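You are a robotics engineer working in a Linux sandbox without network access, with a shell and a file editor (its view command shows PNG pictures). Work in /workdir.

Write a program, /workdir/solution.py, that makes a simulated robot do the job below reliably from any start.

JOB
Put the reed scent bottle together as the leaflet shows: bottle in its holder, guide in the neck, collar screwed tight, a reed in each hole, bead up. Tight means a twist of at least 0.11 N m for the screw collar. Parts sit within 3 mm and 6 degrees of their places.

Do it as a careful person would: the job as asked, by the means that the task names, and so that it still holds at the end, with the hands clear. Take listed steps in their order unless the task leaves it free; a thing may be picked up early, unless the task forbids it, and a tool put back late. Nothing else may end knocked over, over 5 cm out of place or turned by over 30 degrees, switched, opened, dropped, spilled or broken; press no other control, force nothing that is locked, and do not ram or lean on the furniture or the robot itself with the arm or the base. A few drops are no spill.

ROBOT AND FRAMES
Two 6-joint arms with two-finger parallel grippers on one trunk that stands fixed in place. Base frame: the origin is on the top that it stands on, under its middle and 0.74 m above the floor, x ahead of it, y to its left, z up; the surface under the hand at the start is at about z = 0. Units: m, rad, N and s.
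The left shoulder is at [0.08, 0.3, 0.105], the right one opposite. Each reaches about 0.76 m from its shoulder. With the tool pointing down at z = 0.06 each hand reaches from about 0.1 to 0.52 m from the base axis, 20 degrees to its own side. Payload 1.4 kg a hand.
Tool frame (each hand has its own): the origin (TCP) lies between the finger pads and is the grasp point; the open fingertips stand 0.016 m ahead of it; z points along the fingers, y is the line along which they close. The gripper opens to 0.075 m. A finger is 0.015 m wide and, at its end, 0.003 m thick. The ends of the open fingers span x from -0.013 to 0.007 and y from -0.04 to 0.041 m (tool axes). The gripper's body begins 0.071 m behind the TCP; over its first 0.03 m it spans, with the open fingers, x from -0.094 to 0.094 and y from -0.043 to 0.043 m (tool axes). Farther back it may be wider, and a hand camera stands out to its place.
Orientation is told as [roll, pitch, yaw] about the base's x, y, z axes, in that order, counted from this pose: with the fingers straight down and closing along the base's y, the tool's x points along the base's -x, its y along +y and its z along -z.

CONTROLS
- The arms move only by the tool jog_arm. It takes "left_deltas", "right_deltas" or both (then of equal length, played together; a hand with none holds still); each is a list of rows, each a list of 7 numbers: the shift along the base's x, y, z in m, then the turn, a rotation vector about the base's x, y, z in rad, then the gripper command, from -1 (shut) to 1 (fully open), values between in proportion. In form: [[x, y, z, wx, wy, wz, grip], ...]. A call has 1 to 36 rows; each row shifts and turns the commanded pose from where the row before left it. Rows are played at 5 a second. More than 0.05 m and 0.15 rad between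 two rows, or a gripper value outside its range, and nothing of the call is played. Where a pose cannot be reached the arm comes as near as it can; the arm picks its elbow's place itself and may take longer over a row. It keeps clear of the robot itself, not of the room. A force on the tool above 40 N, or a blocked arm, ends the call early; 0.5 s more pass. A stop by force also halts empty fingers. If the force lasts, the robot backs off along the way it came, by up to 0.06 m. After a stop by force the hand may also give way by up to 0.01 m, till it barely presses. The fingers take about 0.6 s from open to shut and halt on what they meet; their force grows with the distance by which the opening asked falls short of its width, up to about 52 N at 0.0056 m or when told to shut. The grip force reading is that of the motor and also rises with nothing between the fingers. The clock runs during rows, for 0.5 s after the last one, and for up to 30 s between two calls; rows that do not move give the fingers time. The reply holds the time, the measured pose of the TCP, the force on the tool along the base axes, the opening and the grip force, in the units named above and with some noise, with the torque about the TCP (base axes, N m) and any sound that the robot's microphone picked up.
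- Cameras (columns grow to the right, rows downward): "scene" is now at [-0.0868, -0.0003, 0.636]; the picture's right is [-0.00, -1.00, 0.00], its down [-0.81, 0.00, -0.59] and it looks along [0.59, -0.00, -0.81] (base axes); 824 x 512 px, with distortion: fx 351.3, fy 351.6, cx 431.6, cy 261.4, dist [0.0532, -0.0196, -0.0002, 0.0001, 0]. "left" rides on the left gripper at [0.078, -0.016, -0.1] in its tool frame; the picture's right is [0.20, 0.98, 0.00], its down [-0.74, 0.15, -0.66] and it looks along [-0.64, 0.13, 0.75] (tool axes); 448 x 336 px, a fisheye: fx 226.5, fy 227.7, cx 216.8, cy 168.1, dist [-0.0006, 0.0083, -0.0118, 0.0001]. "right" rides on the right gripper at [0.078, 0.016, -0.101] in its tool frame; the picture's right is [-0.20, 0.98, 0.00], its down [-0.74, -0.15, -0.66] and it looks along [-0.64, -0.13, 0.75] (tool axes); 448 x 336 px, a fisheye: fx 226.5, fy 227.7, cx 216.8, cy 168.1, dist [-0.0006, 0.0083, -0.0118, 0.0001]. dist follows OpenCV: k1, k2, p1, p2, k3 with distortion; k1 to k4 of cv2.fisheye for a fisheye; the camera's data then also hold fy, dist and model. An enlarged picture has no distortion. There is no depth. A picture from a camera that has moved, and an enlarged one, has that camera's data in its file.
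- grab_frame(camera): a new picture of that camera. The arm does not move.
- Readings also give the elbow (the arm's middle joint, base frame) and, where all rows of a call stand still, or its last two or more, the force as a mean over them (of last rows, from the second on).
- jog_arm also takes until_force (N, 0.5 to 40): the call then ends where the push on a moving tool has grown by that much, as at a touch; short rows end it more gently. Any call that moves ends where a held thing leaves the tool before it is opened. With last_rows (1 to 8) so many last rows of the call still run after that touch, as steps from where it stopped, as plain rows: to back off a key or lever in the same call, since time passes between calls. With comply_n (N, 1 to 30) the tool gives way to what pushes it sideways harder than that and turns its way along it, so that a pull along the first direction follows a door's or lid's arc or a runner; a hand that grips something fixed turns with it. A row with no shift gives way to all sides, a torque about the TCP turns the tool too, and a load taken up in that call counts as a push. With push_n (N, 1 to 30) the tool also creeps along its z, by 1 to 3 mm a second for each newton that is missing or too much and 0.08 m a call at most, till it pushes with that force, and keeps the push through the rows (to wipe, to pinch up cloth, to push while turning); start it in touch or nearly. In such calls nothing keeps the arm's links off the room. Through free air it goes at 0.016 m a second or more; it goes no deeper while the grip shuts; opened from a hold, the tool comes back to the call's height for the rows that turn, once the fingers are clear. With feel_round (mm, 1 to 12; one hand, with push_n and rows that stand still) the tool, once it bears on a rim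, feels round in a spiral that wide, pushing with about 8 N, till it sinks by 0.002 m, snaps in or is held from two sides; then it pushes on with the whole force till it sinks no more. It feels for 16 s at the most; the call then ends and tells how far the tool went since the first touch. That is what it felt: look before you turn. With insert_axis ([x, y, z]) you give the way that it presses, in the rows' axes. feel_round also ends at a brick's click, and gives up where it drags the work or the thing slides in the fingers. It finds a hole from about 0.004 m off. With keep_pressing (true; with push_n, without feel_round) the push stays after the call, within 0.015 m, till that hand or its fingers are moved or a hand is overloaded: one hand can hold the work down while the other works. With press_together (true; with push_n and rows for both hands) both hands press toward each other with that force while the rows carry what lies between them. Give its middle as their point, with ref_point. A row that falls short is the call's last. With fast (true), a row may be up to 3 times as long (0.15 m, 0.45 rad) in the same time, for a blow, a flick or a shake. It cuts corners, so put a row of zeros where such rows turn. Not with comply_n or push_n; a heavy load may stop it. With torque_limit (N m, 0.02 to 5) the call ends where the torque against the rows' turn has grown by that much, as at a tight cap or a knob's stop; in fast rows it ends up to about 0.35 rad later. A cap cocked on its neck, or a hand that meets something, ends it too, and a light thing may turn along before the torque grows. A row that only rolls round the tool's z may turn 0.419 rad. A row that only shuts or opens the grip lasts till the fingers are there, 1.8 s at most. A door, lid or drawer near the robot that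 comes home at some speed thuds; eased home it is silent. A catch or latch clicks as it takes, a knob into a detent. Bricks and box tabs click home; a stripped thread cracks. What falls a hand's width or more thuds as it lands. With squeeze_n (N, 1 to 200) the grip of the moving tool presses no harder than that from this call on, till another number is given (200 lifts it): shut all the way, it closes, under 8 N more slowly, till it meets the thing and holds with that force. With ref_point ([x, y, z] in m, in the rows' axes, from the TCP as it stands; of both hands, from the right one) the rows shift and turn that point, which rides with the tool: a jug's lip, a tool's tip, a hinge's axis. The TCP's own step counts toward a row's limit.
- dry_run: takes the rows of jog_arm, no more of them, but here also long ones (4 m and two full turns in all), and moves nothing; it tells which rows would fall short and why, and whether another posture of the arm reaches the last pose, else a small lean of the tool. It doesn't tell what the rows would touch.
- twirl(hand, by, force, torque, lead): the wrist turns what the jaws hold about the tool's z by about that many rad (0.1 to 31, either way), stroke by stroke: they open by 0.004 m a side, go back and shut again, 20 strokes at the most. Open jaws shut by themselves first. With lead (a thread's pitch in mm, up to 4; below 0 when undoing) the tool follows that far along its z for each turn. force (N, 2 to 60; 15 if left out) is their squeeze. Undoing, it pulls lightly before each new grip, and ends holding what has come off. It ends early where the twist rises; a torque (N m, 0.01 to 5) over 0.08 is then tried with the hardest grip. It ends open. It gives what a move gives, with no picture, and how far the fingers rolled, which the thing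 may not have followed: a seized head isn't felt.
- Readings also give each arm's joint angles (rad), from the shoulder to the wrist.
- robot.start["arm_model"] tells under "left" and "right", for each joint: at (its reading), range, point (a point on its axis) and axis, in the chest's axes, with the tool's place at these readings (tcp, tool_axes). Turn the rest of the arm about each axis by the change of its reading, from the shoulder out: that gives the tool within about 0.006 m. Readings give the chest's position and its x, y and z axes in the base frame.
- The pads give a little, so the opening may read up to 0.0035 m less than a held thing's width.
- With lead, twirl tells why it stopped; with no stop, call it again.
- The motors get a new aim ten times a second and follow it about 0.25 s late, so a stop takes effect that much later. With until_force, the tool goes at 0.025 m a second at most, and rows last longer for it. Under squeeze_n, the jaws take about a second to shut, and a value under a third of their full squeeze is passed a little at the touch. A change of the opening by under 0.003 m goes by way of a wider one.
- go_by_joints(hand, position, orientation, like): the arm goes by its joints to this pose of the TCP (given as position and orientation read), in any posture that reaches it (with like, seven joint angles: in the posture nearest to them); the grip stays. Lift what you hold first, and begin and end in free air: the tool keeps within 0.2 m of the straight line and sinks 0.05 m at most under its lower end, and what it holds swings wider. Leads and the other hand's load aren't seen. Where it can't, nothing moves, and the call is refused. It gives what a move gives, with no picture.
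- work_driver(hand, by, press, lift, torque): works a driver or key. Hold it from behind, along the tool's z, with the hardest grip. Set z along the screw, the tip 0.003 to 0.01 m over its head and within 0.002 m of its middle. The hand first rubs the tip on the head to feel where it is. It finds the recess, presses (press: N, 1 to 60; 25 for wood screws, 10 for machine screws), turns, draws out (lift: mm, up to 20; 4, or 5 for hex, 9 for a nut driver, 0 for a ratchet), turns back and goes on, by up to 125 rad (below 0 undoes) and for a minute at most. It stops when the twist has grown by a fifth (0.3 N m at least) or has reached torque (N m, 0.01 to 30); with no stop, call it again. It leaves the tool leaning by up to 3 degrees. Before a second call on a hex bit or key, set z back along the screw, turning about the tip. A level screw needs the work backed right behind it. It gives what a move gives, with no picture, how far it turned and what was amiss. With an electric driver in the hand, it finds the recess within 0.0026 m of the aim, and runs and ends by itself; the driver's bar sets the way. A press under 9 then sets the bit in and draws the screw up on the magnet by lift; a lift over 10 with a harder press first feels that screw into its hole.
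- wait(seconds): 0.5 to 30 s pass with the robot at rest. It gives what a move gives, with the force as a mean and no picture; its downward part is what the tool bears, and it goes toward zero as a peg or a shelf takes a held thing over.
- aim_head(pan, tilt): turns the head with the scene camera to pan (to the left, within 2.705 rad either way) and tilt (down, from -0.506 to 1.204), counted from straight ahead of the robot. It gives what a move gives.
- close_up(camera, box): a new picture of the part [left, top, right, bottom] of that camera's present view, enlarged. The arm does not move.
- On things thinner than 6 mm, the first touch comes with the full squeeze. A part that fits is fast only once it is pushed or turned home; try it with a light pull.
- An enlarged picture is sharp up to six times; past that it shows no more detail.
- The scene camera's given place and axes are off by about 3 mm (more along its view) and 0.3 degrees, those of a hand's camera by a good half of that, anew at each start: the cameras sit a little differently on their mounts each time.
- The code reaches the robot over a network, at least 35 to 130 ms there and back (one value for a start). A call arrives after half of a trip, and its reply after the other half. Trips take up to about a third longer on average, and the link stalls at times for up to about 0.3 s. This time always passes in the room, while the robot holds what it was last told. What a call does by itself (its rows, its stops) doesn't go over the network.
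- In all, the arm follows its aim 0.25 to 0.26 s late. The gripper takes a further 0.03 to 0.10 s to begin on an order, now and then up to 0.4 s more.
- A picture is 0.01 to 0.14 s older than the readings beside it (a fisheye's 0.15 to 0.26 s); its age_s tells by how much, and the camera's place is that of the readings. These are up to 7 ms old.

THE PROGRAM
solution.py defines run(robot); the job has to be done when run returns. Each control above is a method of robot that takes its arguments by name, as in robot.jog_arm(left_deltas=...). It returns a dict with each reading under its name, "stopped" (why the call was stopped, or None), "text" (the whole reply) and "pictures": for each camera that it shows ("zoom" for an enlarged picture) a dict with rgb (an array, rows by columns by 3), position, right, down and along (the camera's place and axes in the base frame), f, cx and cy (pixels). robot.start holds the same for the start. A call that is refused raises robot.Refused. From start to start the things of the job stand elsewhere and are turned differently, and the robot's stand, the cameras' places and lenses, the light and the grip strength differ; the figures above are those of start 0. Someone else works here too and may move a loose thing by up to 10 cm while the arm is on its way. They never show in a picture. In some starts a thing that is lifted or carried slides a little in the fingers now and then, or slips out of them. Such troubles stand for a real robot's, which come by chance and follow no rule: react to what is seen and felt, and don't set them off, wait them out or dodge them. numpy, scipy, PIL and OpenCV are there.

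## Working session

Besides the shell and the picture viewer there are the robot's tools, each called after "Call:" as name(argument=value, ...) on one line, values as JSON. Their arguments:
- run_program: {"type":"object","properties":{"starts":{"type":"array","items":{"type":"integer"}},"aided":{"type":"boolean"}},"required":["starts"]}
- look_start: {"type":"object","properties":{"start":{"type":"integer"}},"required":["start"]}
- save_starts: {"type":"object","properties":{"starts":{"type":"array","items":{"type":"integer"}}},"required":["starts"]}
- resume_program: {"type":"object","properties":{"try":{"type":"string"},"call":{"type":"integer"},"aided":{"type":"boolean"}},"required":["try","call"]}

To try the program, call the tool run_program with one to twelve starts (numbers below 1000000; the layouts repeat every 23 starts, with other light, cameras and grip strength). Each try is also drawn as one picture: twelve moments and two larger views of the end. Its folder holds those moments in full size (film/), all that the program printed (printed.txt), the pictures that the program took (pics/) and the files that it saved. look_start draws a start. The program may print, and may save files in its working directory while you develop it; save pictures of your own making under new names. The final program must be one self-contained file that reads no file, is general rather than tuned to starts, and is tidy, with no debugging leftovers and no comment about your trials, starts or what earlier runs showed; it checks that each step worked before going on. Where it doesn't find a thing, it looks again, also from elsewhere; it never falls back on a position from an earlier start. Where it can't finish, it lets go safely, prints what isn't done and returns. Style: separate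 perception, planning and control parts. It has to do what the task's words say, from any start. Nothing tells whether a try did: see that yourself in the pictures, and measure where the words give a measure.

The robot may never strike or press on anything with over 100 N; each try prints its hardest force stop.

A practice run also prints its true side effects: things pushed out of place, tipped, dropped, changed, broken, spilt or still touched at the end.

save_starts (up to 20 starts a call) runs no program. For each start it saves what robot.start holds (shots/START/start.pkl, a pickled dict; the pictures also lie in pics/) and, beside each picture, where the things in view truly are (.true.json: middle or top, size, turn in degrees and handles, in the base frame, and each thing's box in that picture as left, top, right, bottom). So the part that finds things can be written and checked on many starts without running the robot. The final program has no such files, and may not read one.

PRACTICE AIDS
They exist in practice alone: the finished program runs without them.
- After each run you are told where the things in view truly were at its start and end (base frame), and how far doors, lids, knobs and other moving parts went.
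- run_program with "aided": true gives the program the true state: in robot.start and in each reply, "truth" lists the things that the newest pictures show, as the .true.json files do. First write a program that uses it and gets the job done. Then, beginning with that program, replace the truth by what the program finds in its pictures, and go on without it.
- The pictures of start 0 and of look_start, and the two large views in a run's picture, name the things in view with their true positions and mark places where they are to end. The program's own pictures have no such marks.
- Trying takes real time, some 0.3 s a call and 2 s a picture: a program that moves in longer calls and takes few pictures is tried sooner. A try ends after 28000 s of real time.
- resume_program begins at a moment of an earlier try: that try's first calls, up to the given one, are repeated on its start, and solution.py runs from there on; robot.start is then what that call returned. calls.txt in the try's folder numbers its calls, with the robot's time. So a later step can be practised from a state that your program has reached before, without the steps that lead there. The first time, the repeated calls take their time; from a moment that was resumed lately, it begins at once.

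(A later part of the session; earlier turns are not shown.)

```bash
cd /workdir; cat src/b_watch.py; cat dev/trailer.py dev/m1.py dev/build.py
```

```text
# How far things may lie from where they are believed to be.
FIXED = spread(0.0002, 0.0002, 0.001, 0.001)
STANDING = spread(0.001, 0.0002, 0.001, 0.01)
SIGHTED = spread(0.003, 0.0003, 0.002, 0.1)
LOOSE = spread(0.004, 0.0007, 0.004, 0.08)
SEATED = spread(0.0005, 0.003, 0.02, 0.03)
AS_GRIPPED = np.diag(np.square([0.0005, 0.0006, 0.0005, 0.005, 0.006, 0.008]))
SLID = np.diag(np.square([0.004, 0.0006, 0.004, 0.005, 0.1, 0.008]))
IN_RACK = spread(0.003, 0.001, 0.02, 0.02)
IN_GUIDE = spread(0.0005, 0.0001, 0.025, 0.001)
AS_DRAWN = spread(0.0025, 0.003, 0.035, 0.001)
AS_MEASURED = spread(0.0012, 0.0002, 0.01, 0.001)
SWUNG = np.diag(np.square([0.003, 0.002, 0.003, 0.03, 0.15, 0.03]))


class Observer:
    """Looks through the cameras, and keeps the world and the arms' models up to date."""

    def __init__(self, robot, hands, world):
        self.robot, self.hands, self.world = robot, hands, world
        self.head, self.head_aim = Camera(robot, 'scene'), None
        self.anchor = np.eye(4)     # sets right the views of the hand that watches the guide

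    # ---- From the head ------------------------------------------------------

    def from_head(self, points=None, margin=0.02):
        view = self.head.wide() if points is None else self.head.close_up(points, margin)
        return view.hide([part for hand in self.hands for part in hand.parts()])

    def overview(self, pan=0.0, tilt=1.0):
        if self.head_aim != (pan, tilt):
            self.robot.aim_head(pan=pan, tilt=tilt)
            self.head_aim = pan, tilt
        return self.from_head()

    def look_at_room(self):
        wide = self.overview()
        self.world.table_sides = table_sides(wide, self.world.table_sides)
        leaflet = find_leaflet(wide)
        if leaflet is not None:
            self.world.note(leaflet)

    def find(self, shape, wide, missing):
        """Looks for a thing on the table in a wide view and measures it in an enlarged one. Tells whether it is found."""
        others = [] if shape is HOLDER else self.world.others(REED, *missing)
        ways_to_rest = (False, True) if shape in (BOTTLE, RACK) else (False,)
        quality, best = 0.55, None
        for thing in (thing for on_side in ways_to_rest
                      for thing in sightings(wide, shape, on_side, self.world.things.get(LEAFLET), others)):
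            seen, fit = fit_any_yaw(self.from_head(thing.hull), thing, SIGHTED, others)
            dbg('find', shape.name, 'lies' * int(lies(seen.pose)), seen.middle * 1000, 'q %.2f' % fit.quality)
            if fit.quality > quality:
                quality, best = fit.quality, seen
            if quality > 0.8:
                break
        if best is not None:
            self.world.note(best)
        return best is not None

    def find_reeds(self):
        """Adds the reeds that show in the rack to those known. Tells whether all reeds are now accounted for."""
        world, found = self.world, []
        for rack in [world[RACK]] + [world[RACK].turned(np.pi)] * int(lies(world[RACK].pose)):
            with suppress(Trouble):
                view = self.from_head(np.vstack([rack.hull, rack.hull + 0.125 * rack.axis]), 0.01)
                found.append((reeds_in_rack(view, rack), rack))
        reeds, rack = max(found, key=lambda pair: len(pair[0]), default=([], None))
        if len(reeds) > len(world.reeds):
            world.note(rack)
        world.reeds += [reed for reed in reeds if all(known.distance(reed.middle) > 0.012 for known in world.reeds)]
        dbg('reeds', len(reeds), len(world.reeds))
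        return len(world.reeds) + len(world.placed) + sum(hand.load is not None for hand in self.hands) >= REED_COUNT

    def level_head(self):
        """Sets the head camera's height by the known size of the holder."""
        holder = self.world[HOLDER]
        fit = fit_things([self.from_head(holder.hull)], [holder], spread(0.006, 0.006, 0.003, 0.01))
        if fit.quality > 0.6:
            seen = Thing(HOLDER, fit.moved(holder.pose))
            self.head.correction = shifted(self.head.correction, -seen.position[2] * Z)
            self.world.things[HOLDER] = Thing(HOLDER, upright(seen.position * [1, 1, 0], seen.yaw))

    def holder_is_near(self):
        """Measures the holder again, if it is near where it was last seen."""
        holder = self.world.things.get(HOLDER)
        fit = NO_FIT if holder is None else fit_things([self.from_head(holder.hull)], [holder], LOOSE, self.world.others(HOLDER))
        if fit.quality > 0.7:
            self.world.note(Thing(HOLDER, fit.moved(holder.pose)))
        return fit.quality > 0.7

    def height_in_place(self, shape, height):
        """Measures a part that should be in the holder. Gives how far from a height it sits."""
        thing = Thing(shape, self.world[HOLDER].pose @ pose(height * Z))
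        view, others = self.from_head(thing.hull, 0.015), self.world.others(shape)
        if shape is GUIDE:
            thing, fit = fit_any_yaw(view, thing, SEATED, others)
        else:
            fit = fit_things([view], [thing], SEATED, others)
            thing = Thing(shape, fit.moved(thing.pose))
        if fit.quality < 0.6:
            return np.inf
        self.world.note(thing)
        return abs(thing.position[2] - height) + 0.02 * lean_of(thing.pose)

    # ---- From a hand --------------------------------------------------------

    def register(self, hand, view, things, slack):
        """Corrects the arm's model by things in its camera's view. Gives the step to where they are seen."""
        prior = 1.5 * hand.model.doubt(hand.joints, things[0].middle) + slack
        others = self.world.others(*(thing.shape for thing in things)) + ([hand.held] if hand.load else [])
        fit = fit_things([view], things, prior, others)
        if fit.quality < 0.45:
            raise Trouble(f'the {hand.side} camera does not show the {things[0].shape.name} where it was')
        before = hand.model.camera(hand.joints)
        hand.model.learn_camera(hand.joints, fit, prior)
        correction = hand.model.camera(hand.joints) @ inv(before)
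        view.pose = correction @ view.pose
        return correction @ fit.moved(np.eye(4))

    def look_at(self, hand, thing, slack, margin):
        """Gives a thing as the hand's camera sees it."""
        return thing.moved(self.register(hand, hand.close_up(thing.hull, margin), [thing], slack))

    def measure_load(self, hand, view, afresh=False):
        """Finds where the held thing sits in the fingers; of the glass, only a clear slide counts later on."""
        held, tool = hand.held, hand.tool
        firm = fit_things([view], [held], turned_spread(AS_GRIPPED, tool[:3, :3]), search=False)
        slid = fit_things([view], [held], turned_spread(SLID, tool[:3, :3]))
        has_slid = slid.found > 1.2 * firm.found + 4
        fit = slid if has_slid else firm
        if fit.quality < 0.3:
            raise Trouble(f'the {held.shape.name} is not in the fingers as it was')
        if afresh or has_slid or held.shape is not BOTTLE:
            hand.load = Thing(held.shape, inv(tool) @ fit.moved(held.pose))

    def look_at_holder(self, hand, load_shows=True):
        """Measures the holder and the load in one view. Gives the holder as seen."""
        holder = self.world[HOLDER]
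        view = hand.close_up(np.vstack([holder.hull, hand.held.hull]), 0.005)
        holder = holder.moved(self.register(hand, view, [holder], STANDING))
        if load_shows:
            self.measure_load(hand, view)
        return holder

    def look_at_collar(self, hand):
        """Measures the collar on the neck against the holder. Gives its place as the hand sees it."""
        holder, collar = self.world[HOLDER], self.world[COLLAR]
        view = hand.close_up(np.vstack([holder.hull, collar.hull]), 0.005)
        step = self.register(hand, view, [holder], STANDING)
        others = [thing.moved(step) for thing in self.world.others(COLLAR)]
        fit = fit_things([view], [collar.moved(step)], spread(0.0006, 0.001, 0.005, 0.01), others)
        if fit.quality < 0.5:
            raise Trouble('the collar is not on the neck')
        seen = fit.moved(step @ collar.pose)
        self.world.note(Thing(COLLAR, inv(step) @ seen))
        return seen[:3, 3]

    def look_at_reed(self, hand, reed):
        """Measures a reed that is about to be taken, by its stem and then by its bead."""
        view, others = hand.close_up(reed.hull, 0.02), self.world.others(reed)
        stem = fit_stem([view], reed, IN_RACK, others)
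        if stem.quality > 0.5:
            reed.pose = stem.moved(reed.pose)
        bead = fit_bead(view, reed, stem.covariance if stem.quality > 0.5 else IN_RACK, others)
        dbg('  bead q %.2f' % bead.quality, bead.twist * 1000)
        if bead.quality > 0.45:
            reed.pose = bead.moved(reed.pose)
        elif stem.quality <= 0.5:
            raise Trouble('the reed is not where it was')

    # ---- From the head and a watching hand ------------------------------------

    def begin_watch(self, watcher):
        """Finds where a hand that has come to watch the guide truly is."""
        things = [self.world[shape] for shape in (HOLDER, COLLAR, GUIDE)]
        view = watcher.close_up(np.vstack([thing.hull for thing in things]), 0.03).hide(watcher.other.parts())
        self.anchor = inv(self.register(watcher, view, things, FIXED))

    def guide_in(self, view, doubt_of_height):
        """The guide as a view shows it; it has some play under the collar, and turns as reeds go in."""
        guide, prior = self.world[GUIDE], spread(0.001, doubt_of_height, 0.001, 0.08)
        hiding = self.world.others(GUIDE) + [hand.held for hand in self.hands if hand.load]
        fit = fit_things([view], [guide], prior, hiding)
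        seen = Thing(GUIDE, fit.moved(guide.pose))
        if fit.quality < 0.85:
            seen, fit = max((seen, fit), fit_any_yaw(view, guide, prior, hiding), key=lambda pair: pair[1].found)
        if fit.quality < 0.55:
            raise Trouble('the guide is not where it was')
        return seen

    def views_of_guide(self, watcher, points):
        """Views of the guide, of the reeds in it and of some points, from the head and from a hand."""
        column = self.world.guide_top + np.array([[0, 0, 0.01], [0, 0, 0.085]])
        points = np.vstack([points, column, self.world[COLLAR].hull])
        from_head, from_hand = self.from_head(points, 0.014), watcher.close_up(apply(inv(self.anchor), points), 0.014)
        from_hand.pose = self.anchor @ from_hand.pose
        from_hand.hide(watcher.other.parts())
        self.world.note(self.guide_in(from_head, 0.0001))
        from_hand.pose = shifted(from_hand.pose, self.world[GUIDE].position - self.guide_in(from_hand, 0.0005).position)
        return from_head, from_hand

    def _take_in_stem(self, hand, fit):
        if fit.quality < 0.3 or fit.found < 20:
            raise Trouble('the held reed is not to be seen')
        hand.load = Thing(REED, inv(hand.tool) @ fit.moved(hand.held.pose))

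    def measure_reed_beside(self, hand):
        """Finds from two sides where the reed held beside the guide is, even if it has swung in the fingers.

        Gives the views; they tell its stem from those of the others later on.
        """
        def measure(prior, swing):
            held = hand.held
            points = apply(held.pose, [[0, 0, -0.008], [0, 0, 0.135]])
            points = np.vstack([points, points[0] + np.outer([-swing, swing], np.cross(hand.tool[:3, 1], held.axis)),
                                [*self.world.guide_top[:2], points[1, 2]]])
            views = self.views_of_guide(hand.other, points)
            return views, fit_stem(views, held, prior, self.world.others(), tip_shows=not swing)

        views, fit = measure(AS_DRAWN, 0.0)
        if fit.quality < 0.5:
            swung = measure(turned_spread(SWUNG, hand.tool[:3, :3]), 0.05)[1]
            if swung.quality > fit.quality + 0.2:
                self._take_in_stem(hand, swung)
                views, fit = measure(AS_DRAWN, 0.0)
        self._take_in_stem(hand, fit)
        return views

    def measure_reed_over(self, hand, earlier):
        """Finds from two sides where the reed held over the guide, or in it, is."""
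        views = self.views_of_guide(hand.other, apply(hand.held.pose, [[0, 0, -0.008], [0, 0, 0.12]]))
        self._take_in_stem(hand, fit_stem(views, hand.held, AS_MEASURED, self.world.others(REED), earlier))

    def look_at_hole(self, watcher, number, earlier):
        """Gives the reed that has come into a hole since some earlier views, or None, and whether it stands proud."""
        views = self.views_of_guide(watcher, self.world.guide_top + 0.085 * Z)
        reed, solids, pivot = self.world.reed_in(number), self.world.others(REED), self.world.guide_top[2] - A_REED.seat
        prior, showing = IN_GUIDE, []
        for view, before in zip(views, earlier):
            fit = fit_stem([view], reed, prior, solids, [before], pivot)
            if fit.quality > 0.6:
                reed.pose, prior = fit.moved(reed.pose), fit.covariance
                showing.append(view)
        return (reed, any(stands_proud(view, reed) for view in showing)) if showing else (None, False)



# ---- development only ----
import pickle, time, sys, traceback, os
np.set_printoptions(precision=1, suppress=True, linewidth=200)
_S = dict(n=0, calls=0, clock=0.0, truth={}, job=None)
class _Robot:
    def __init__(s, r): s.r = r; s.start = r.start; s.Refused = r.Refused
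    def __getattr__(s, name):
        f = getattr(s.r, name)
        def g(**k):
            _S['calls'] += 1
            t = time.time(); r = f(**k); _S['wall'] = _S.get('wall', 0) + time.time() - t
            _S['clock'] = r.get('clock', _S['clock']); _S['last'] = r
            if 'truth' in r: _S['truth'] = r['truth']
            snd = [l for l in r.get('text', '').split('\n') if 'sound' in l.lower() or 'hear' in l.lower()]
            if r.get('stopped') or snd: _log(name, 'STOPPED', r.get('stopped'), snd)
            return r
        return g
def _log(*a):
    with open('log.txt', 'a') as f: print('[%d %.0fs]' % (_S['calls'], _S['clock']), *a, file=f)
import builtins
def print(*a, **k):
    builtins.print(*a, **k)
    if 'file' not in k: _log(*a)
    if str(a[0]).startswith('Trouble'): _truth()
def dbg(*a):
    print(*a) if str(a[0]).startswith('Trouble') else _log(*a)
def _truth():
    T = _S['truth']; T = T.get('things', []) if isinstance(T, dict) else T
    _log('   truth', *['%s %s %s %s;' % (t['name'].split()[-1], t['centre'], t.get('yaw'), t.get('tilt', '')) for t in T])
def _overlay(v, edges, scale=1.0):
    im = np.ascontiguousarray((255 * (v.rgb[..., ::-1] / 255.) ** .8).astype(np.uint8))
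    if scale != 1: im = cv2.resize(im, None, fx=scale, fy=scale, interpolation=cv2.INTER_CUBIC)
    if len(edges.points):
        for p, ok in zip(v.project(edges.points), matches(v, edges)):
            cv2.circle(im, tuple(np.int32(((p + .5) * scale - .5) * 16)), 16, (0, 255, 0) if ok else (0, 0, 255), -1, cv2.LINE_AA, 4)
    return im
_fit_things = fit_things
def fit_things(views, things, prior, others=(), search=True):
    fit = _fit_things(views, things, prior, others, search)
    caller = sys._getframe(1).f_code.co_name
    if caller in ('<listcomp>', 'fit_any_yaw') and not np.all(views[0].dist == 0): return fit
    if caller == 'guide_in' and fit.quality > .85:
        _log('  guide q %.2f' % fit.quality, fit.twist * 1000); return fit
    _S['n'] += 1; os.makedirs('dbg', exist_ok=True); name = 'dbg/%03d_%s_%s' % (_S['n'], things[0].shape.name, caller.strip('<>'))
    moved = [Thing(t.shape, fit.moved(t.pose)) for t in things]
    for k, v in enumerate(views): cv2.imwrite(name + '_%d.jpg' % k, _overlay(v, edges_in_view(v, moved, others), 1.0 if v.size[0] > 500 else 1.3))
    light = [dict(rgb=v.rgb, pose=v.pose, focal=v.focal, centre=v.centre, dist=v.dist, fisheye=v.fisheye, table=v.table, hidden=np.packbits(v.hidden)) for v in views]
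    pickle.dump((light, [(t.shape.name, t.pose) for t in things], prior, [(t.shape.name, t.pose) for t in others]), open(name + '.pkl', 'wb'))
    _log('  fit', name[4:], 'q %.2f n %d' % (fit.quality, fit.found), fit.twist * 1000, 'sd', np.sqrt(np.diag(fit.covariance)) * 1000)
    return fit
_line_up = Hand.line_up
def _line_up2(self, tool, point, tolerance, hover=0.0, tries=8):
    def m():
        T = self.model.tool(self.dipped(self.joints, point, apply(tool, point)[2]) if hover else self.joints); return twist_between(T, tool, apply(T, point)) * 1000
    c = _S['calls']; m0 = m(); r = _line_up(self, tool, point, tolerance, hover, tries)
    _log('  line_up', _S['calls'] - c, 'calls', m0, '->', m()); return r
Hand.line_up = _line_up2
_drive = Hand._drive
def _drive2(self, postures, touching=False, rest=2):
    q0 = self.joints; _drive(self, postures, touching, rest)
    with open('moves.txt', 'a') as f: print(_S['calls'], self.side, int(touching), len(postures), 'want', (postures[-1] - q0) * 1000, 'miss', (postures[-1] - self.joints) * 1000, 'bias', self.bias * 1000, 'fr', self.friction * 1000, 'F', _S['last'][self.side + '_ft_force'], file=f)
Hand._drive = _drive2
def _trace(cls, name):
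    f = getattr(cls, name)
    def g(self, *a, **k):
        _log(name, *[getattr(getattr(x, 'shape', None), 'name', getattr(x, 'side', '')) for x in a]); return f(self, *a, **k)
    setattr(cls, name, g)
for _n in TRACED: _trace(Job, _n)
_grip = Hand.grip
def _grip2(self, force): _grip(self, force); _log('  grip width %.1f force %s' % (self.opening * 1000, _S['last'][self.side + '_gripper_force']))
Hand.grip = _grip2
def _holders(job): return [job.observer, job.observer.head, *job.hands] + [h.camera for h in job.hands]
def checkpoint(job, name):
    robot = job.observer.robot; job.troubles = None
    for o in _holders(job): o.robot = None
    class P(pickle.Pickler):
        def persistent_id(s, o):
            if isinstance(o, type) and globals().get(o.__name__) is o and o.__module__ == __name__: return o.__name__
            if isinstance(o, (Shape, Part)):
                for k, v in globals().items():
                    if v is o: return k
    P(open('state_%s.pkl' % name, 'wb')).dump(job)
    for o in _holders(job): o.robot = robot
    job.troubles = Trouble, robot.Refused
    _log('CHECKPOINT', name)
def restore(path, robot):
    class U(pickle.Unpickler):
        def persistent_load(s, k): return globals()[k]
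    job = U(open(path, 'rb')).load()
    for o in _holders(job): o.robot = robot
    job.troubles = Trouble, robot.Refused
    return job
_prepare = Job.prepare_reeds
def _prepare2(self): _prepare(self); checkpoint(self, 'tight')
Job.prepare_reeds = _prepare2
_recover = Job.recover
def _recover2(self):
    _S['rec'] = _S.get('rec', 0) + 1
    if _S['rec'] < 4: checkpoint(self, 'rec%d' % _S['rec'])
    _recover(self)
Job.recover = _recover2
_report = Job.report
def _report2(self):
    if GUIDE in self.world.things: self.observer.from_head(self.world[GUIDE].hull, .1)
    _truth(); _report(self)
Job.report = _report2
_run = run
def run(robot):
    t0 = time.time(); robot = _Robot(robot)
    try: MAIN(robot)
    except Exception: traceback.print_exc(file=sys.stdout)
    _log('end; wall %.0f s, of it in calls %.0f s' % (time.time() - t0, _S.get('wall', 0)))
def _light(v): return dict(rgb=v.rgb, pose=v.pose, focal=v.focal, centre=v.centre, dist=v.dist, fisheye=v.fisheye, table=v.table, hidden=np.packbits(v.hidden))
_fit_stem = fit_stem
def fit_stem(views, reed, prior, others, earlier=(None, None), pivot=BEAD_MIDDLE, tip_shows=False):
    fit = _fit_stem(views, reed, prior, others, earlier, pivot, tip_shows)
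    _S['n'] += 1; os.makedirs('dbg', exist_ok=True); name = 'dbg/%03d_stem_%s' % (_S['n'], sys._getframe(1).f_code.co_name)
    moved = Thing(REED, fit.moved(reed.pose))
    for k, v in enumerate(views): cv2.imwrite(name + '_%d.jpg' % k, _overlay(v, edges_in_view(v, [moved], others)[::2], 1.0 if v.size[0] > 500 else 1.3))
    pickle.dump(([_light(v) for v in views], [(reed.shape.name, reed.pose)], prior, [(t.shape.name, t.pose) for t in others]), open(name + '.pkl', 'wb'))
    _log('  stem', name[4:], 'q %.2f n %d' % (fit.quality, fit.found), fit.twist * 1000, 'sd', np.sqrt(np.diag(fit.covariance)) * 1000, 'tip', (moved.position - reed.position) * 1000)
    return fit
TRACED=['first_survey','calibrate','pick','put','set_down','park','tighten','recover','take_reed','bring_reed','settle_reed']
def MAIN(robot): _run(robot)
import glob,sys,re
src=''.join(open(f).read() for f in sorted(glob.glob('/workdir/src/[a-z]_*.py')))
if sys.argv[1]!='final':
    src+='\n\n'+open(sys.argv[1]).read()+open('/workdir/dev/trailer.py').read()
else:
    src=''.join(l for l in src.splitlines(True) if not l.strip().startswith('dbg('))
open('/workdir/solution.py','w').write(src)
compile(src,'solution.py','exec'); print(len(src.split('\n')),'lines')
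```

```bash
cd /workdir; cat src/c_planning.py
```

```text
# =============================================================================
# Planning
# =============================================================================

# Each joint's place in the link before it, and its axis.
JOINT_PLACES = np.array([[0, 0, 0], [0.02, 0, 0], [0, 0, 0.264], [-0.06, 0, 0.245], [0, 0, 0.074], [0, 0, 0]])
JOINT_AXES = np.array([Z, Y, Y, Y, -X, -Z])
LOW = np.array([-2.58, -1.536, 0.035, -1.536, -1.536, -2.059])
HIGH = np.array([2.58, 2.059, 3.054, 1.536, 1.536, 2.059])
TCP = np.array([0.044, 0, 0.1663])
WIDEST = 0.075
PARKED = np.array([0.8, -0.3, 1.35, 1.3, 0, 0])     # of the left arm; the right one mirrors it
LEANING = np.array([-0.5, 0.5, 0.42, 1.3, 0, 0])    # lets the head see what the parked arm hides


def balls_along(start, end, radius, count):
    return np.c_[np.linspace(start, end, count), np.full(count, radius)]


# The arm as convex groups of balls (x, y, z, radius), each with the link that carries it; 6 is the tool.
ARM_PARTS = (
    (0, balls_along([0, 0, -0.07], [0.015, 0, 0.0], 0.048, 3)),
    (1, balls_along([0, 0, 0.05], [0, 0, 0.22], 0.04, 5)),
    (2, balls_along([0, 0, 0], [-0.06, 0, 0.05], 0.052, 3)),
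    (2, balls_along([-0.06, 0, 0.09], [-0.06, 0, 0.245], 0.04, 5)),
    (3, np.array([[0, 0, 0.037, 0.04], [0, 0, 0.074, 0.04], [-0.045, 0, 0.074, 0.04]])),
    (6, balls_along([-0.044, 0, -0.145], [-0.044, 0, -0.112], 0.035, 2)),
    (6, np.vstack([balls_along([-0.081, y, -0.085], [-0.001, y, -0.085], 0.015, 5) for y in (-0.029, 0, 0.029)])))
# A finger's sections: z, least and greatest x, thickness.
FINGER_SECTIONS = ((0.0135, -0.008, 0.007, 0.003), (0.006, -0.014, 0.008, 0.004), (-0.004, -0.021, 0.008, 0.005),
                   (-0.015, -0.030, 0.009, 0.007), (-0.028, -0.040, 0.010, 0.011), (-0.042, -0.052, 0.011, 0.015),
                   (-0.058, -0.075, 0.012, 0.020))


def finger_parts(opening):
    """The two fingers, each as a tip and a root."""
    parts = []
    for sign in (1, -1):
        rows = []
        for z, least, greatest, thickness in FINGER_SECTIONS:
            radius, y = max(thickness / 2, 0.0025), sign * (opening + thickness) / 2
            count = 3 if z > -0.01 else 4
            rows.append(balls_along([least + radius, y, z], [greatest - radius, y, z], radius, count))
        parts += [np.vstack(rows[:4]), np.vstack(rows[3:])]
    return parts


class ArmModel:
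    """Where an arm and its camera truly are at given joint readings.

    The errors are learnt from pictures by a Kalman filter: offsets of the joints, their bending under
    the arm's weight, their play, and twists of the arm's stand and of the camera on its mount.
    """
    OFFSET, BEND, PLAY, STAND, MOUNT = slice(0, 6), slice(6, 9), slice(9, 15), slice(15, 21), slice(21, 27)
    PLAY_SPREAD = np.array([0.003, 0.002, 0.003, 0.005, 0.005, 0.005])
    UNLOADED = np.array([1, 0, 0, 0, 1, 1])     # joints whose play the arm's weight does not take up

    def __init__(self, sign):
        self.sign = sign
        self.base = np.array([0.06, 0.3 * sign, 0.105])
        self.mount = np.eye(4)
        self.errors = np.zeros(27)
        self.covariance = np.diag(np.square(np.r_[
            np.full(6, 0.025), 0.03, 0.06, 0.06, self.PLAY_SPREAD,
            0.006, 0.006, 0.002, 0.005, 0.005, 0.005, np.full(3, 0.002), np.full(3, 0.003)]))
        self.last_seen = np.zeros(6)

    def frames(self, joints):
        """The poses of the links and the tool as read, for joint angles of shape (..., 6)."""
        joints = np.asarray(joints)
        steps = np.tile(np.eye(4), (*joints.shape, 1, 1))
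        steps[..., :3, :3] = Rotation.from_rotvec(
            (joints[..., None] * JOINT_AXES).reshape(-1, 3)).as_matrix().reshape(*joints.shape, 3, 3)
        steps[..., :3, 3] = JOINT_PLACES
        frames = list(itertools.accumulate(np.moveaxis(steps, -3, 0), np.matmul, initial=pose(self.base)))[1:]
        return np.stack(frames + [frames[-1] @ pose(TCP)], axis=-3)

    def read_tool(self, joints):
        return self.frames(joints)[..., 6, :, :]

    def wrist_out(self, joints):
        """How far the wrist stands out from the axis of the arm's stand."""
        frames = self.frames(joints)
        return ((frames[..., 5, :3, 3] - self.base) * frames[..., 0, :3, 0]).sum(-1)

    def read_joints(self, tool):
        """The joint angles at which the tool is read to have a pose; not finite where it is out of reach."""
        wrist = apply(tool, -TCP) - self.base
        turn = azimuth(wrist)
        hand = rot(-turn * Z) @ tool[:3, :3] @ DOWN
        pitch = np.arctan2(hand[0, 2], hand[2, 2])
        out = np.hypot(*wrist[:2]) - JOINT_PLACES[1, 0] + JOINT_PLACES[4, 2] * np.sin(pitch)
        up = wrist[2] + JOINT_PLACES[4, 2] * np.cos(pitch)
        upper, fore = np.linalg.norm(JOINT_PLACES[2:4], axis=1)
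        cosine = (out ** 2 + up ** 2 - upper ** 2 - fore ** 2) / (2 * upper * fore)
        bend = np.arccos(cosine) if abs(cosine) < 1 else np.nan
        shoulder = np.arctan2(out, up) - np.arctan2(fore * np.sin(bend), upper + fore * np.cos(bend))
        elbow = bend + np.arctan2(-JOINT_PLACES[3, 0], JOINT_PLACES[3, 2])
        return np.array([turn, shoulder, elbow, pitch + np.pi - shoulder - elbow,
                         -np.arcsin(np.clip(hand[1, 2], -1, 1)), np.arctan2(hand[1, 0], hand[1, 1])])

    def true_frames(self, joints, errors=None):
        errors = self.errors if errors is None else errors
        frames = self.frames(joints)
        outward = np.einsum('...lk,...k->...l', frames[..., :3, 3], frames[..., 0, :3, 0])
        hand = (outward[..., 5:6] + outward[..., 6:]) / 2
        true = joints + errors[self.OFFSET] + errors[self.PLAY]
        true[..., 1:4] += errors[self.BEND] * (hand - outward[..., 1:4] - [0.3, 0.2, 0.0])
        return twisted(np.eye(4), errors[self.STAND], self.base) @ self.frames(true)

    def tool(self, joints):
        return self.true_frames(joints)[..., 6, :, :]

    def camera_in_tool(self, errors=None):
        errors = self.errors if errors is None else errors
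        return twisted(self.mount, errors[self.MOUNT], self.mount[:3, 3])

    def camera(self, joints, errors=None):
        return self.true_frames(joints, errors)[6] @ self.camera_in_tool(errors)

    def joints_for(self, tool, rounds=3):
        """The readings at which the tool truly has a pose, or None where the arm cannot take it."""
        joints = self.read_joints(tool)
        for _ in range(rounds):
            if np.isfinite(joints).all():
                joints = self.read_joints(tool @ inv(self.tool(joints)) @ self.read_tool(joints))
        return joints if leeway(joints) > 0.025 else None

    def raised(self, tool, lift):
        """A pose over a given one, tilted about the line of the fingers as little as the arm's reach allows."""
        for tilt in sorted(np.arange(-0.3, 0.61, 0.1), key=abs):
            above = shifted(tool, lift * Z) @ pose(rotation=rot(-tilt * Y))
            joints = self.joints_for(above, rounds=1)
            if joints is not None and leeway(joints) > 0.06:
                return above
        raise Trouble('the arm cannot reach that high')

    def _slopes(self, joints, centre):
        camera = self.camera(joints)
        return np.array([twist_between(camera, self.camera(joints, self.errors + step), centre)
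                         for step in 1e-5 * np.eye(27)]).T / 1e-5

    def doubt(self, joints, centre):
        """The covariance of the camera's pose, as a twist about a centre."""
        kept = np.ones(27)
        moves = np.abs(joints - self.last_seen)
        kept[self.PLAY] = np.exp(-np.linalg.norm(moves) / 0.4 - np.minimum(moves * self.UNLOADED / 0.02, 0.7))
        self.last_seen = joints
        self.errors = self.errors * kept
        self.covariance = self.covariance * np.outer(kept, kept)
        self.covariance[self.PLAY, self.PLAY] += np.diag(self.PLAY_SPREAD ** 2 * (1 - kept[self.PLAY] ** 2))
        slopes = self._slopes(joints, centre)
        return slopes @ self.covariance @ slopes.T

    def _learn(self, slopes, miss, before, after):
        """Takes in a fit that moved something by miss and shrank its covariance from before to after."""
        gain = self.covariance @ slopes.T @ np.linalg.inv(before)
        self.errors = self.errors + gain @ miss
        self.covariance = self.covariance - gain @ (before - after) @ gain.T

    def learn_camera(self, joints, fit, prior):
        """Takes in a fit of things that were seen from the camera, with the prior that it had."""
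        self._learn(self._slopes(joints, fit.centre), -fit.twist, prior, fit.covariance + 0.002 * prior)

    def learn_mount(self, view, opening):
        """Finds the camera's place on the hand from the fingers in a view given in the tool's frame."""
        prior = np.diag(np.square([0.002] * 3 + [1e-5] * 3))
        fit = fit_edges([view], lambda _, step: finger_edges(opening).moved(step), np.zeros(3), prior)
        if fit.quality > 0.6:
            self._learn(np.eye(27)[self.MOUNT][:3], -fit.twist[:3], prior[:3, :3],
                        fit.covariance[:3, :3] + 0.04 * prior[:3, :3])

    def parts(self, joints, opening, load=None):
        """The arm's groups of balls in the base frame, each of shape (..., n, 4); a held thing comes last."""
        camera = self.mount[:3, 3] + [0.008, 0, -0.008]
        in_tool = [balls_along([0.03, camera[1], -0.10], camera, 0.022, 3), *finger_parts(opening)]
        if load is not None:
            in_tool.append(np.pad(apply(load.pose, hull_points(load.shape)), ((0, 0), (0, 1))))
        frames = self.true_frames(np.asarray(joints))
        parts = []
        for link, balls in (*ARM_PARTS, *((6, balls) for balls in in_tool)):
            frame = frames[..., link, :3, :]
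            centres = np.einsum('...ij,nj->...ni', frame[..., :3], balls[:, :3]) + frame[..., None, :, 3]
            parts.append(np.concatenate([centres, np.broadcast_to(balls[:, 3:], (*centres.shape[:-1], 1))], -1))
        return parts


def leeway(joints):
    """How far the joints are from their nearest stop."""
    return np.minimum(joints - LOW, HIGH - joints).min() if np.isfinite(joints).all() else -1.0


def sight_gap(eye, points, parts):
    """How near the lines from an eye to some points come to groups of balls."""
    balls = np.vstack(parts)
    return (cdist(np.linspace(points, eye, 50)[:-3].reshape(-1, 3), balls[:, :3]) - balls[:, 3]).min()


def share_against(eye, points, parts):
    """The share of some points that an eye sees before or behind groups of balls."""
    balls, sights = np.vstack(parts), unit(points - eye)
    along = sights @ (balls[:, :3] - eye).T
    beside = np.sqrt(np.maximum(np.square(balls[:, :3] - eye).sum(1) - along ** 2, 0))
    return np.any((beside < balls[:, 3] + 0.01) & (along > balls[:, 3] + 0.04), axis=1).mean()


CHANCE = np.random.default_rng(0)
POLE = Thing(Shape('pole', (Prism(0.065, 0, 0.9),), (None,)), pose((-0.02, 0, 0)))


class Space:
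    """The room that an arm has to move in, with its fingers at an opening and perhaps with a load.

    Up to whim is added to each cost by chance, so that a step that is tried again is planned otherwise.
    """
    MARGIN = 0.03
    OVERHANG = 0.06     # past the table's sides
    WRIST_OUT = 0.07    # nearer to the axis of its stand, the wrist does not follow its rows

    def __init__(self, model, things, sides, other_arm, opening, load, whim):
        self.model, self.things, self.opening, self.load, self.whim = model, [POLE, *things], opening, load, whim
        self.sides = sides[0] - self.OVERHANG, sides[1] + self.OVERHANG
        self.floor = 0.0    # the height that the hand has to stay over
        self.other_arm = np.vstack(other_arm[:7] + [part[::3] for part in other_arm[7:]])

    def gap_to_other_arm(self, joints):
        balls = np.vstack(self.model.parts(joints, self.opening, self.load)[1:])
        return (cdist(balls[:, :3], self.other_arm[:, :3]) - balls[:, 3:] - self.other_arm[:, 3]).min()

    def clearance(self, joints):
        """The least distance to anything, for joint angles of shape (n, 6)."""
        parts = self.model.parts(joints, self.opening, self.load)
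        balls, hand = np.concatenate(parts[1:], axis=1), np.concatenate(parts[5:], axis=1)
        gaps = [balls[..., 2], balls[..., 1] - self.sides[0], self.sides[1] - balls[..., 1]]
        gaps += [thing.distance(balls[..., :3]) for thing in self.things]
        gaps.append((cdist(balls[..., :3].reshape(-1, 3), self.other_arm[:, :3]) - self.other_arm[:, 3])
                    .min(1).reshape(balls.shape[:2]))
        own = np.concatenate([parts[0], parts[1][:, :3]], axis=1)[:, None]
        to_own = np.linalg.norm(hand[:, :, None, :3] - own[..., :3], axis=3) - own[..., 3] - hand[:, :, None, 3]
        return np.min([(np.min(gaps, axis=0) - balls[..., 3]).min(1), to_own.min((1, 2)),
                       (hand[..., 2] - hand[..., 3]).min(1) - self.floor,
                       self.model.wrist_out(joints) - self.WRIST_OUT], axis=0)

    def cost(self, tools, least):
        """What speaks against taking these tool poses one after the other, and the joints at the first."""
        joints = [self.model.joints_for(tool, rounds=1) for tool in tools]
        if any(angles is None for angles in joints):
            return np.inf, None
        room, clearance = min(map(leeway, joints)), self.clearance(np.array(joints)).min()
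        if room < 0.07 or clearance < least:
            return np.inf, None
        return (4 * max(0.25 - room, 0) + 60 * max(least + 0.02 - clearance, 0)
                + 0.3 * abs(joints[0][4]) + 0.1 * abs(joints[0][5]) + self.whim * CHANCE.random()), joints[0]

    def _waypoints(self, start, goal, scattered):
        """Postures over the direct way, and some more scattered round those."""
        points = []
        tilts = (0.0,) if self.load is not None else (0.0, 0.5, 1.0)
        for joints in np.linspace(start, goal, 5):
            tool, outward = self.model.read_tool(joints), heading(joints[0])
            for lift, pull, tilt in itertools.product((0, 0.025, 0.06, 0.11, 0.18), (0, 0.06, 0.14, -0.07), tilts):
                twist = np.r_[lift * Z - pull * outward, tilt * np.cross(outward, Z)]
                points.append(self.model.read_joints(twisted(tool, twist, tool[:3, 3])))
        random = np.random.default_rng(scattered)
        for share in random.uniform(-0.2, 1.2, scattered).clip(0, 1):
            tool = self.model.read_tool(start + share * (goal - start))
            twist = random.normal([0, 0, 0.05, 0, 0, 0], [0.06, 0.06, 0.04] + [0.3 * (self.load is None)] * 2 + [0.4])
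            points.append(self.model.read_joints(twisted(tool, twist, tool[:3, 3])))
        return np.array([start, goal] + [point for point in points if leeway(point) > 0.06])

    def _search(self, start, goal, margin, scattered):
        ends = self.model.tool(np.array([start, goal]))
        at_ends = self.clearance(np.array([start, goal])) - 0.002
        leans = [lean_of(end @ self.load.pose) for end in ends] if self.load is not None else None

        def is_clear(joints):
            tools = self.model.tool(joints)
            away = np.linalg.norm(tools[:, None, :3, 3] - ends[:, :3, 3], axis=2)
            clear = self.clearance(joints) > np.minimum(margin, (at_ends + 0.1 * away).min(1))
            if leans is not None:
                clear &= (tools @ self.load.pose)[:, 2, 2] > np.cos(max(leans) + 0.2)
            return clear

        def is_open(first, second):
            way = np.linspace(first, second, 3 + int(np.abs(second - first).max() / 0.035))
            return is_clear(way[1::6]).all() and is_clear(way).all()

        if is_open(start, goal):
            return [start, goal]
        points = self._waypoints(start, goal, scattered)
        points = points[np.r_[True, True, is_clear(points[2:])]] if len(points) > 2 else points
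        lengths = cdist(*[points * [1, 1, 0.8, 0.5, 0.5, 0.3]] * 2) + 0.15
        queue, came_from, checks = [(0.0, 0.0, 0, 0)], {}, 0
        while queue and checks < 900:
            _, so_far, node, before = heapq.heappop(queue)
            checks += node not in came_from
            if node in came_from or (node and not is_open(points[before], points[node])):
                continue
            came_from[node] = before
            if node == 1:
                way = [1]
                while way[-1]:
                    way.append(came_from[way[-1]])
                return list(points[way[::-1]])
            for after in set(range(len(points))) - set(came_from):
                length = so_far + lengths[node, after]
                heapq.heappush(queue, (length + 2 * lengths[after, 1] * (after != 1), length, after, node))
        return None

    def path(self, start, goal):
        """A clear way between two postures, as a list of postures; a load stays level."""
        for margin, scattered in ((self.MARGIN, 0), (0.022, 100), (0.014, 200)):
            way = self._search(start, goal, margin, scattered)
            if way is not None:
                return way
        raise Trouble('there is no clear way for the arm')
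```

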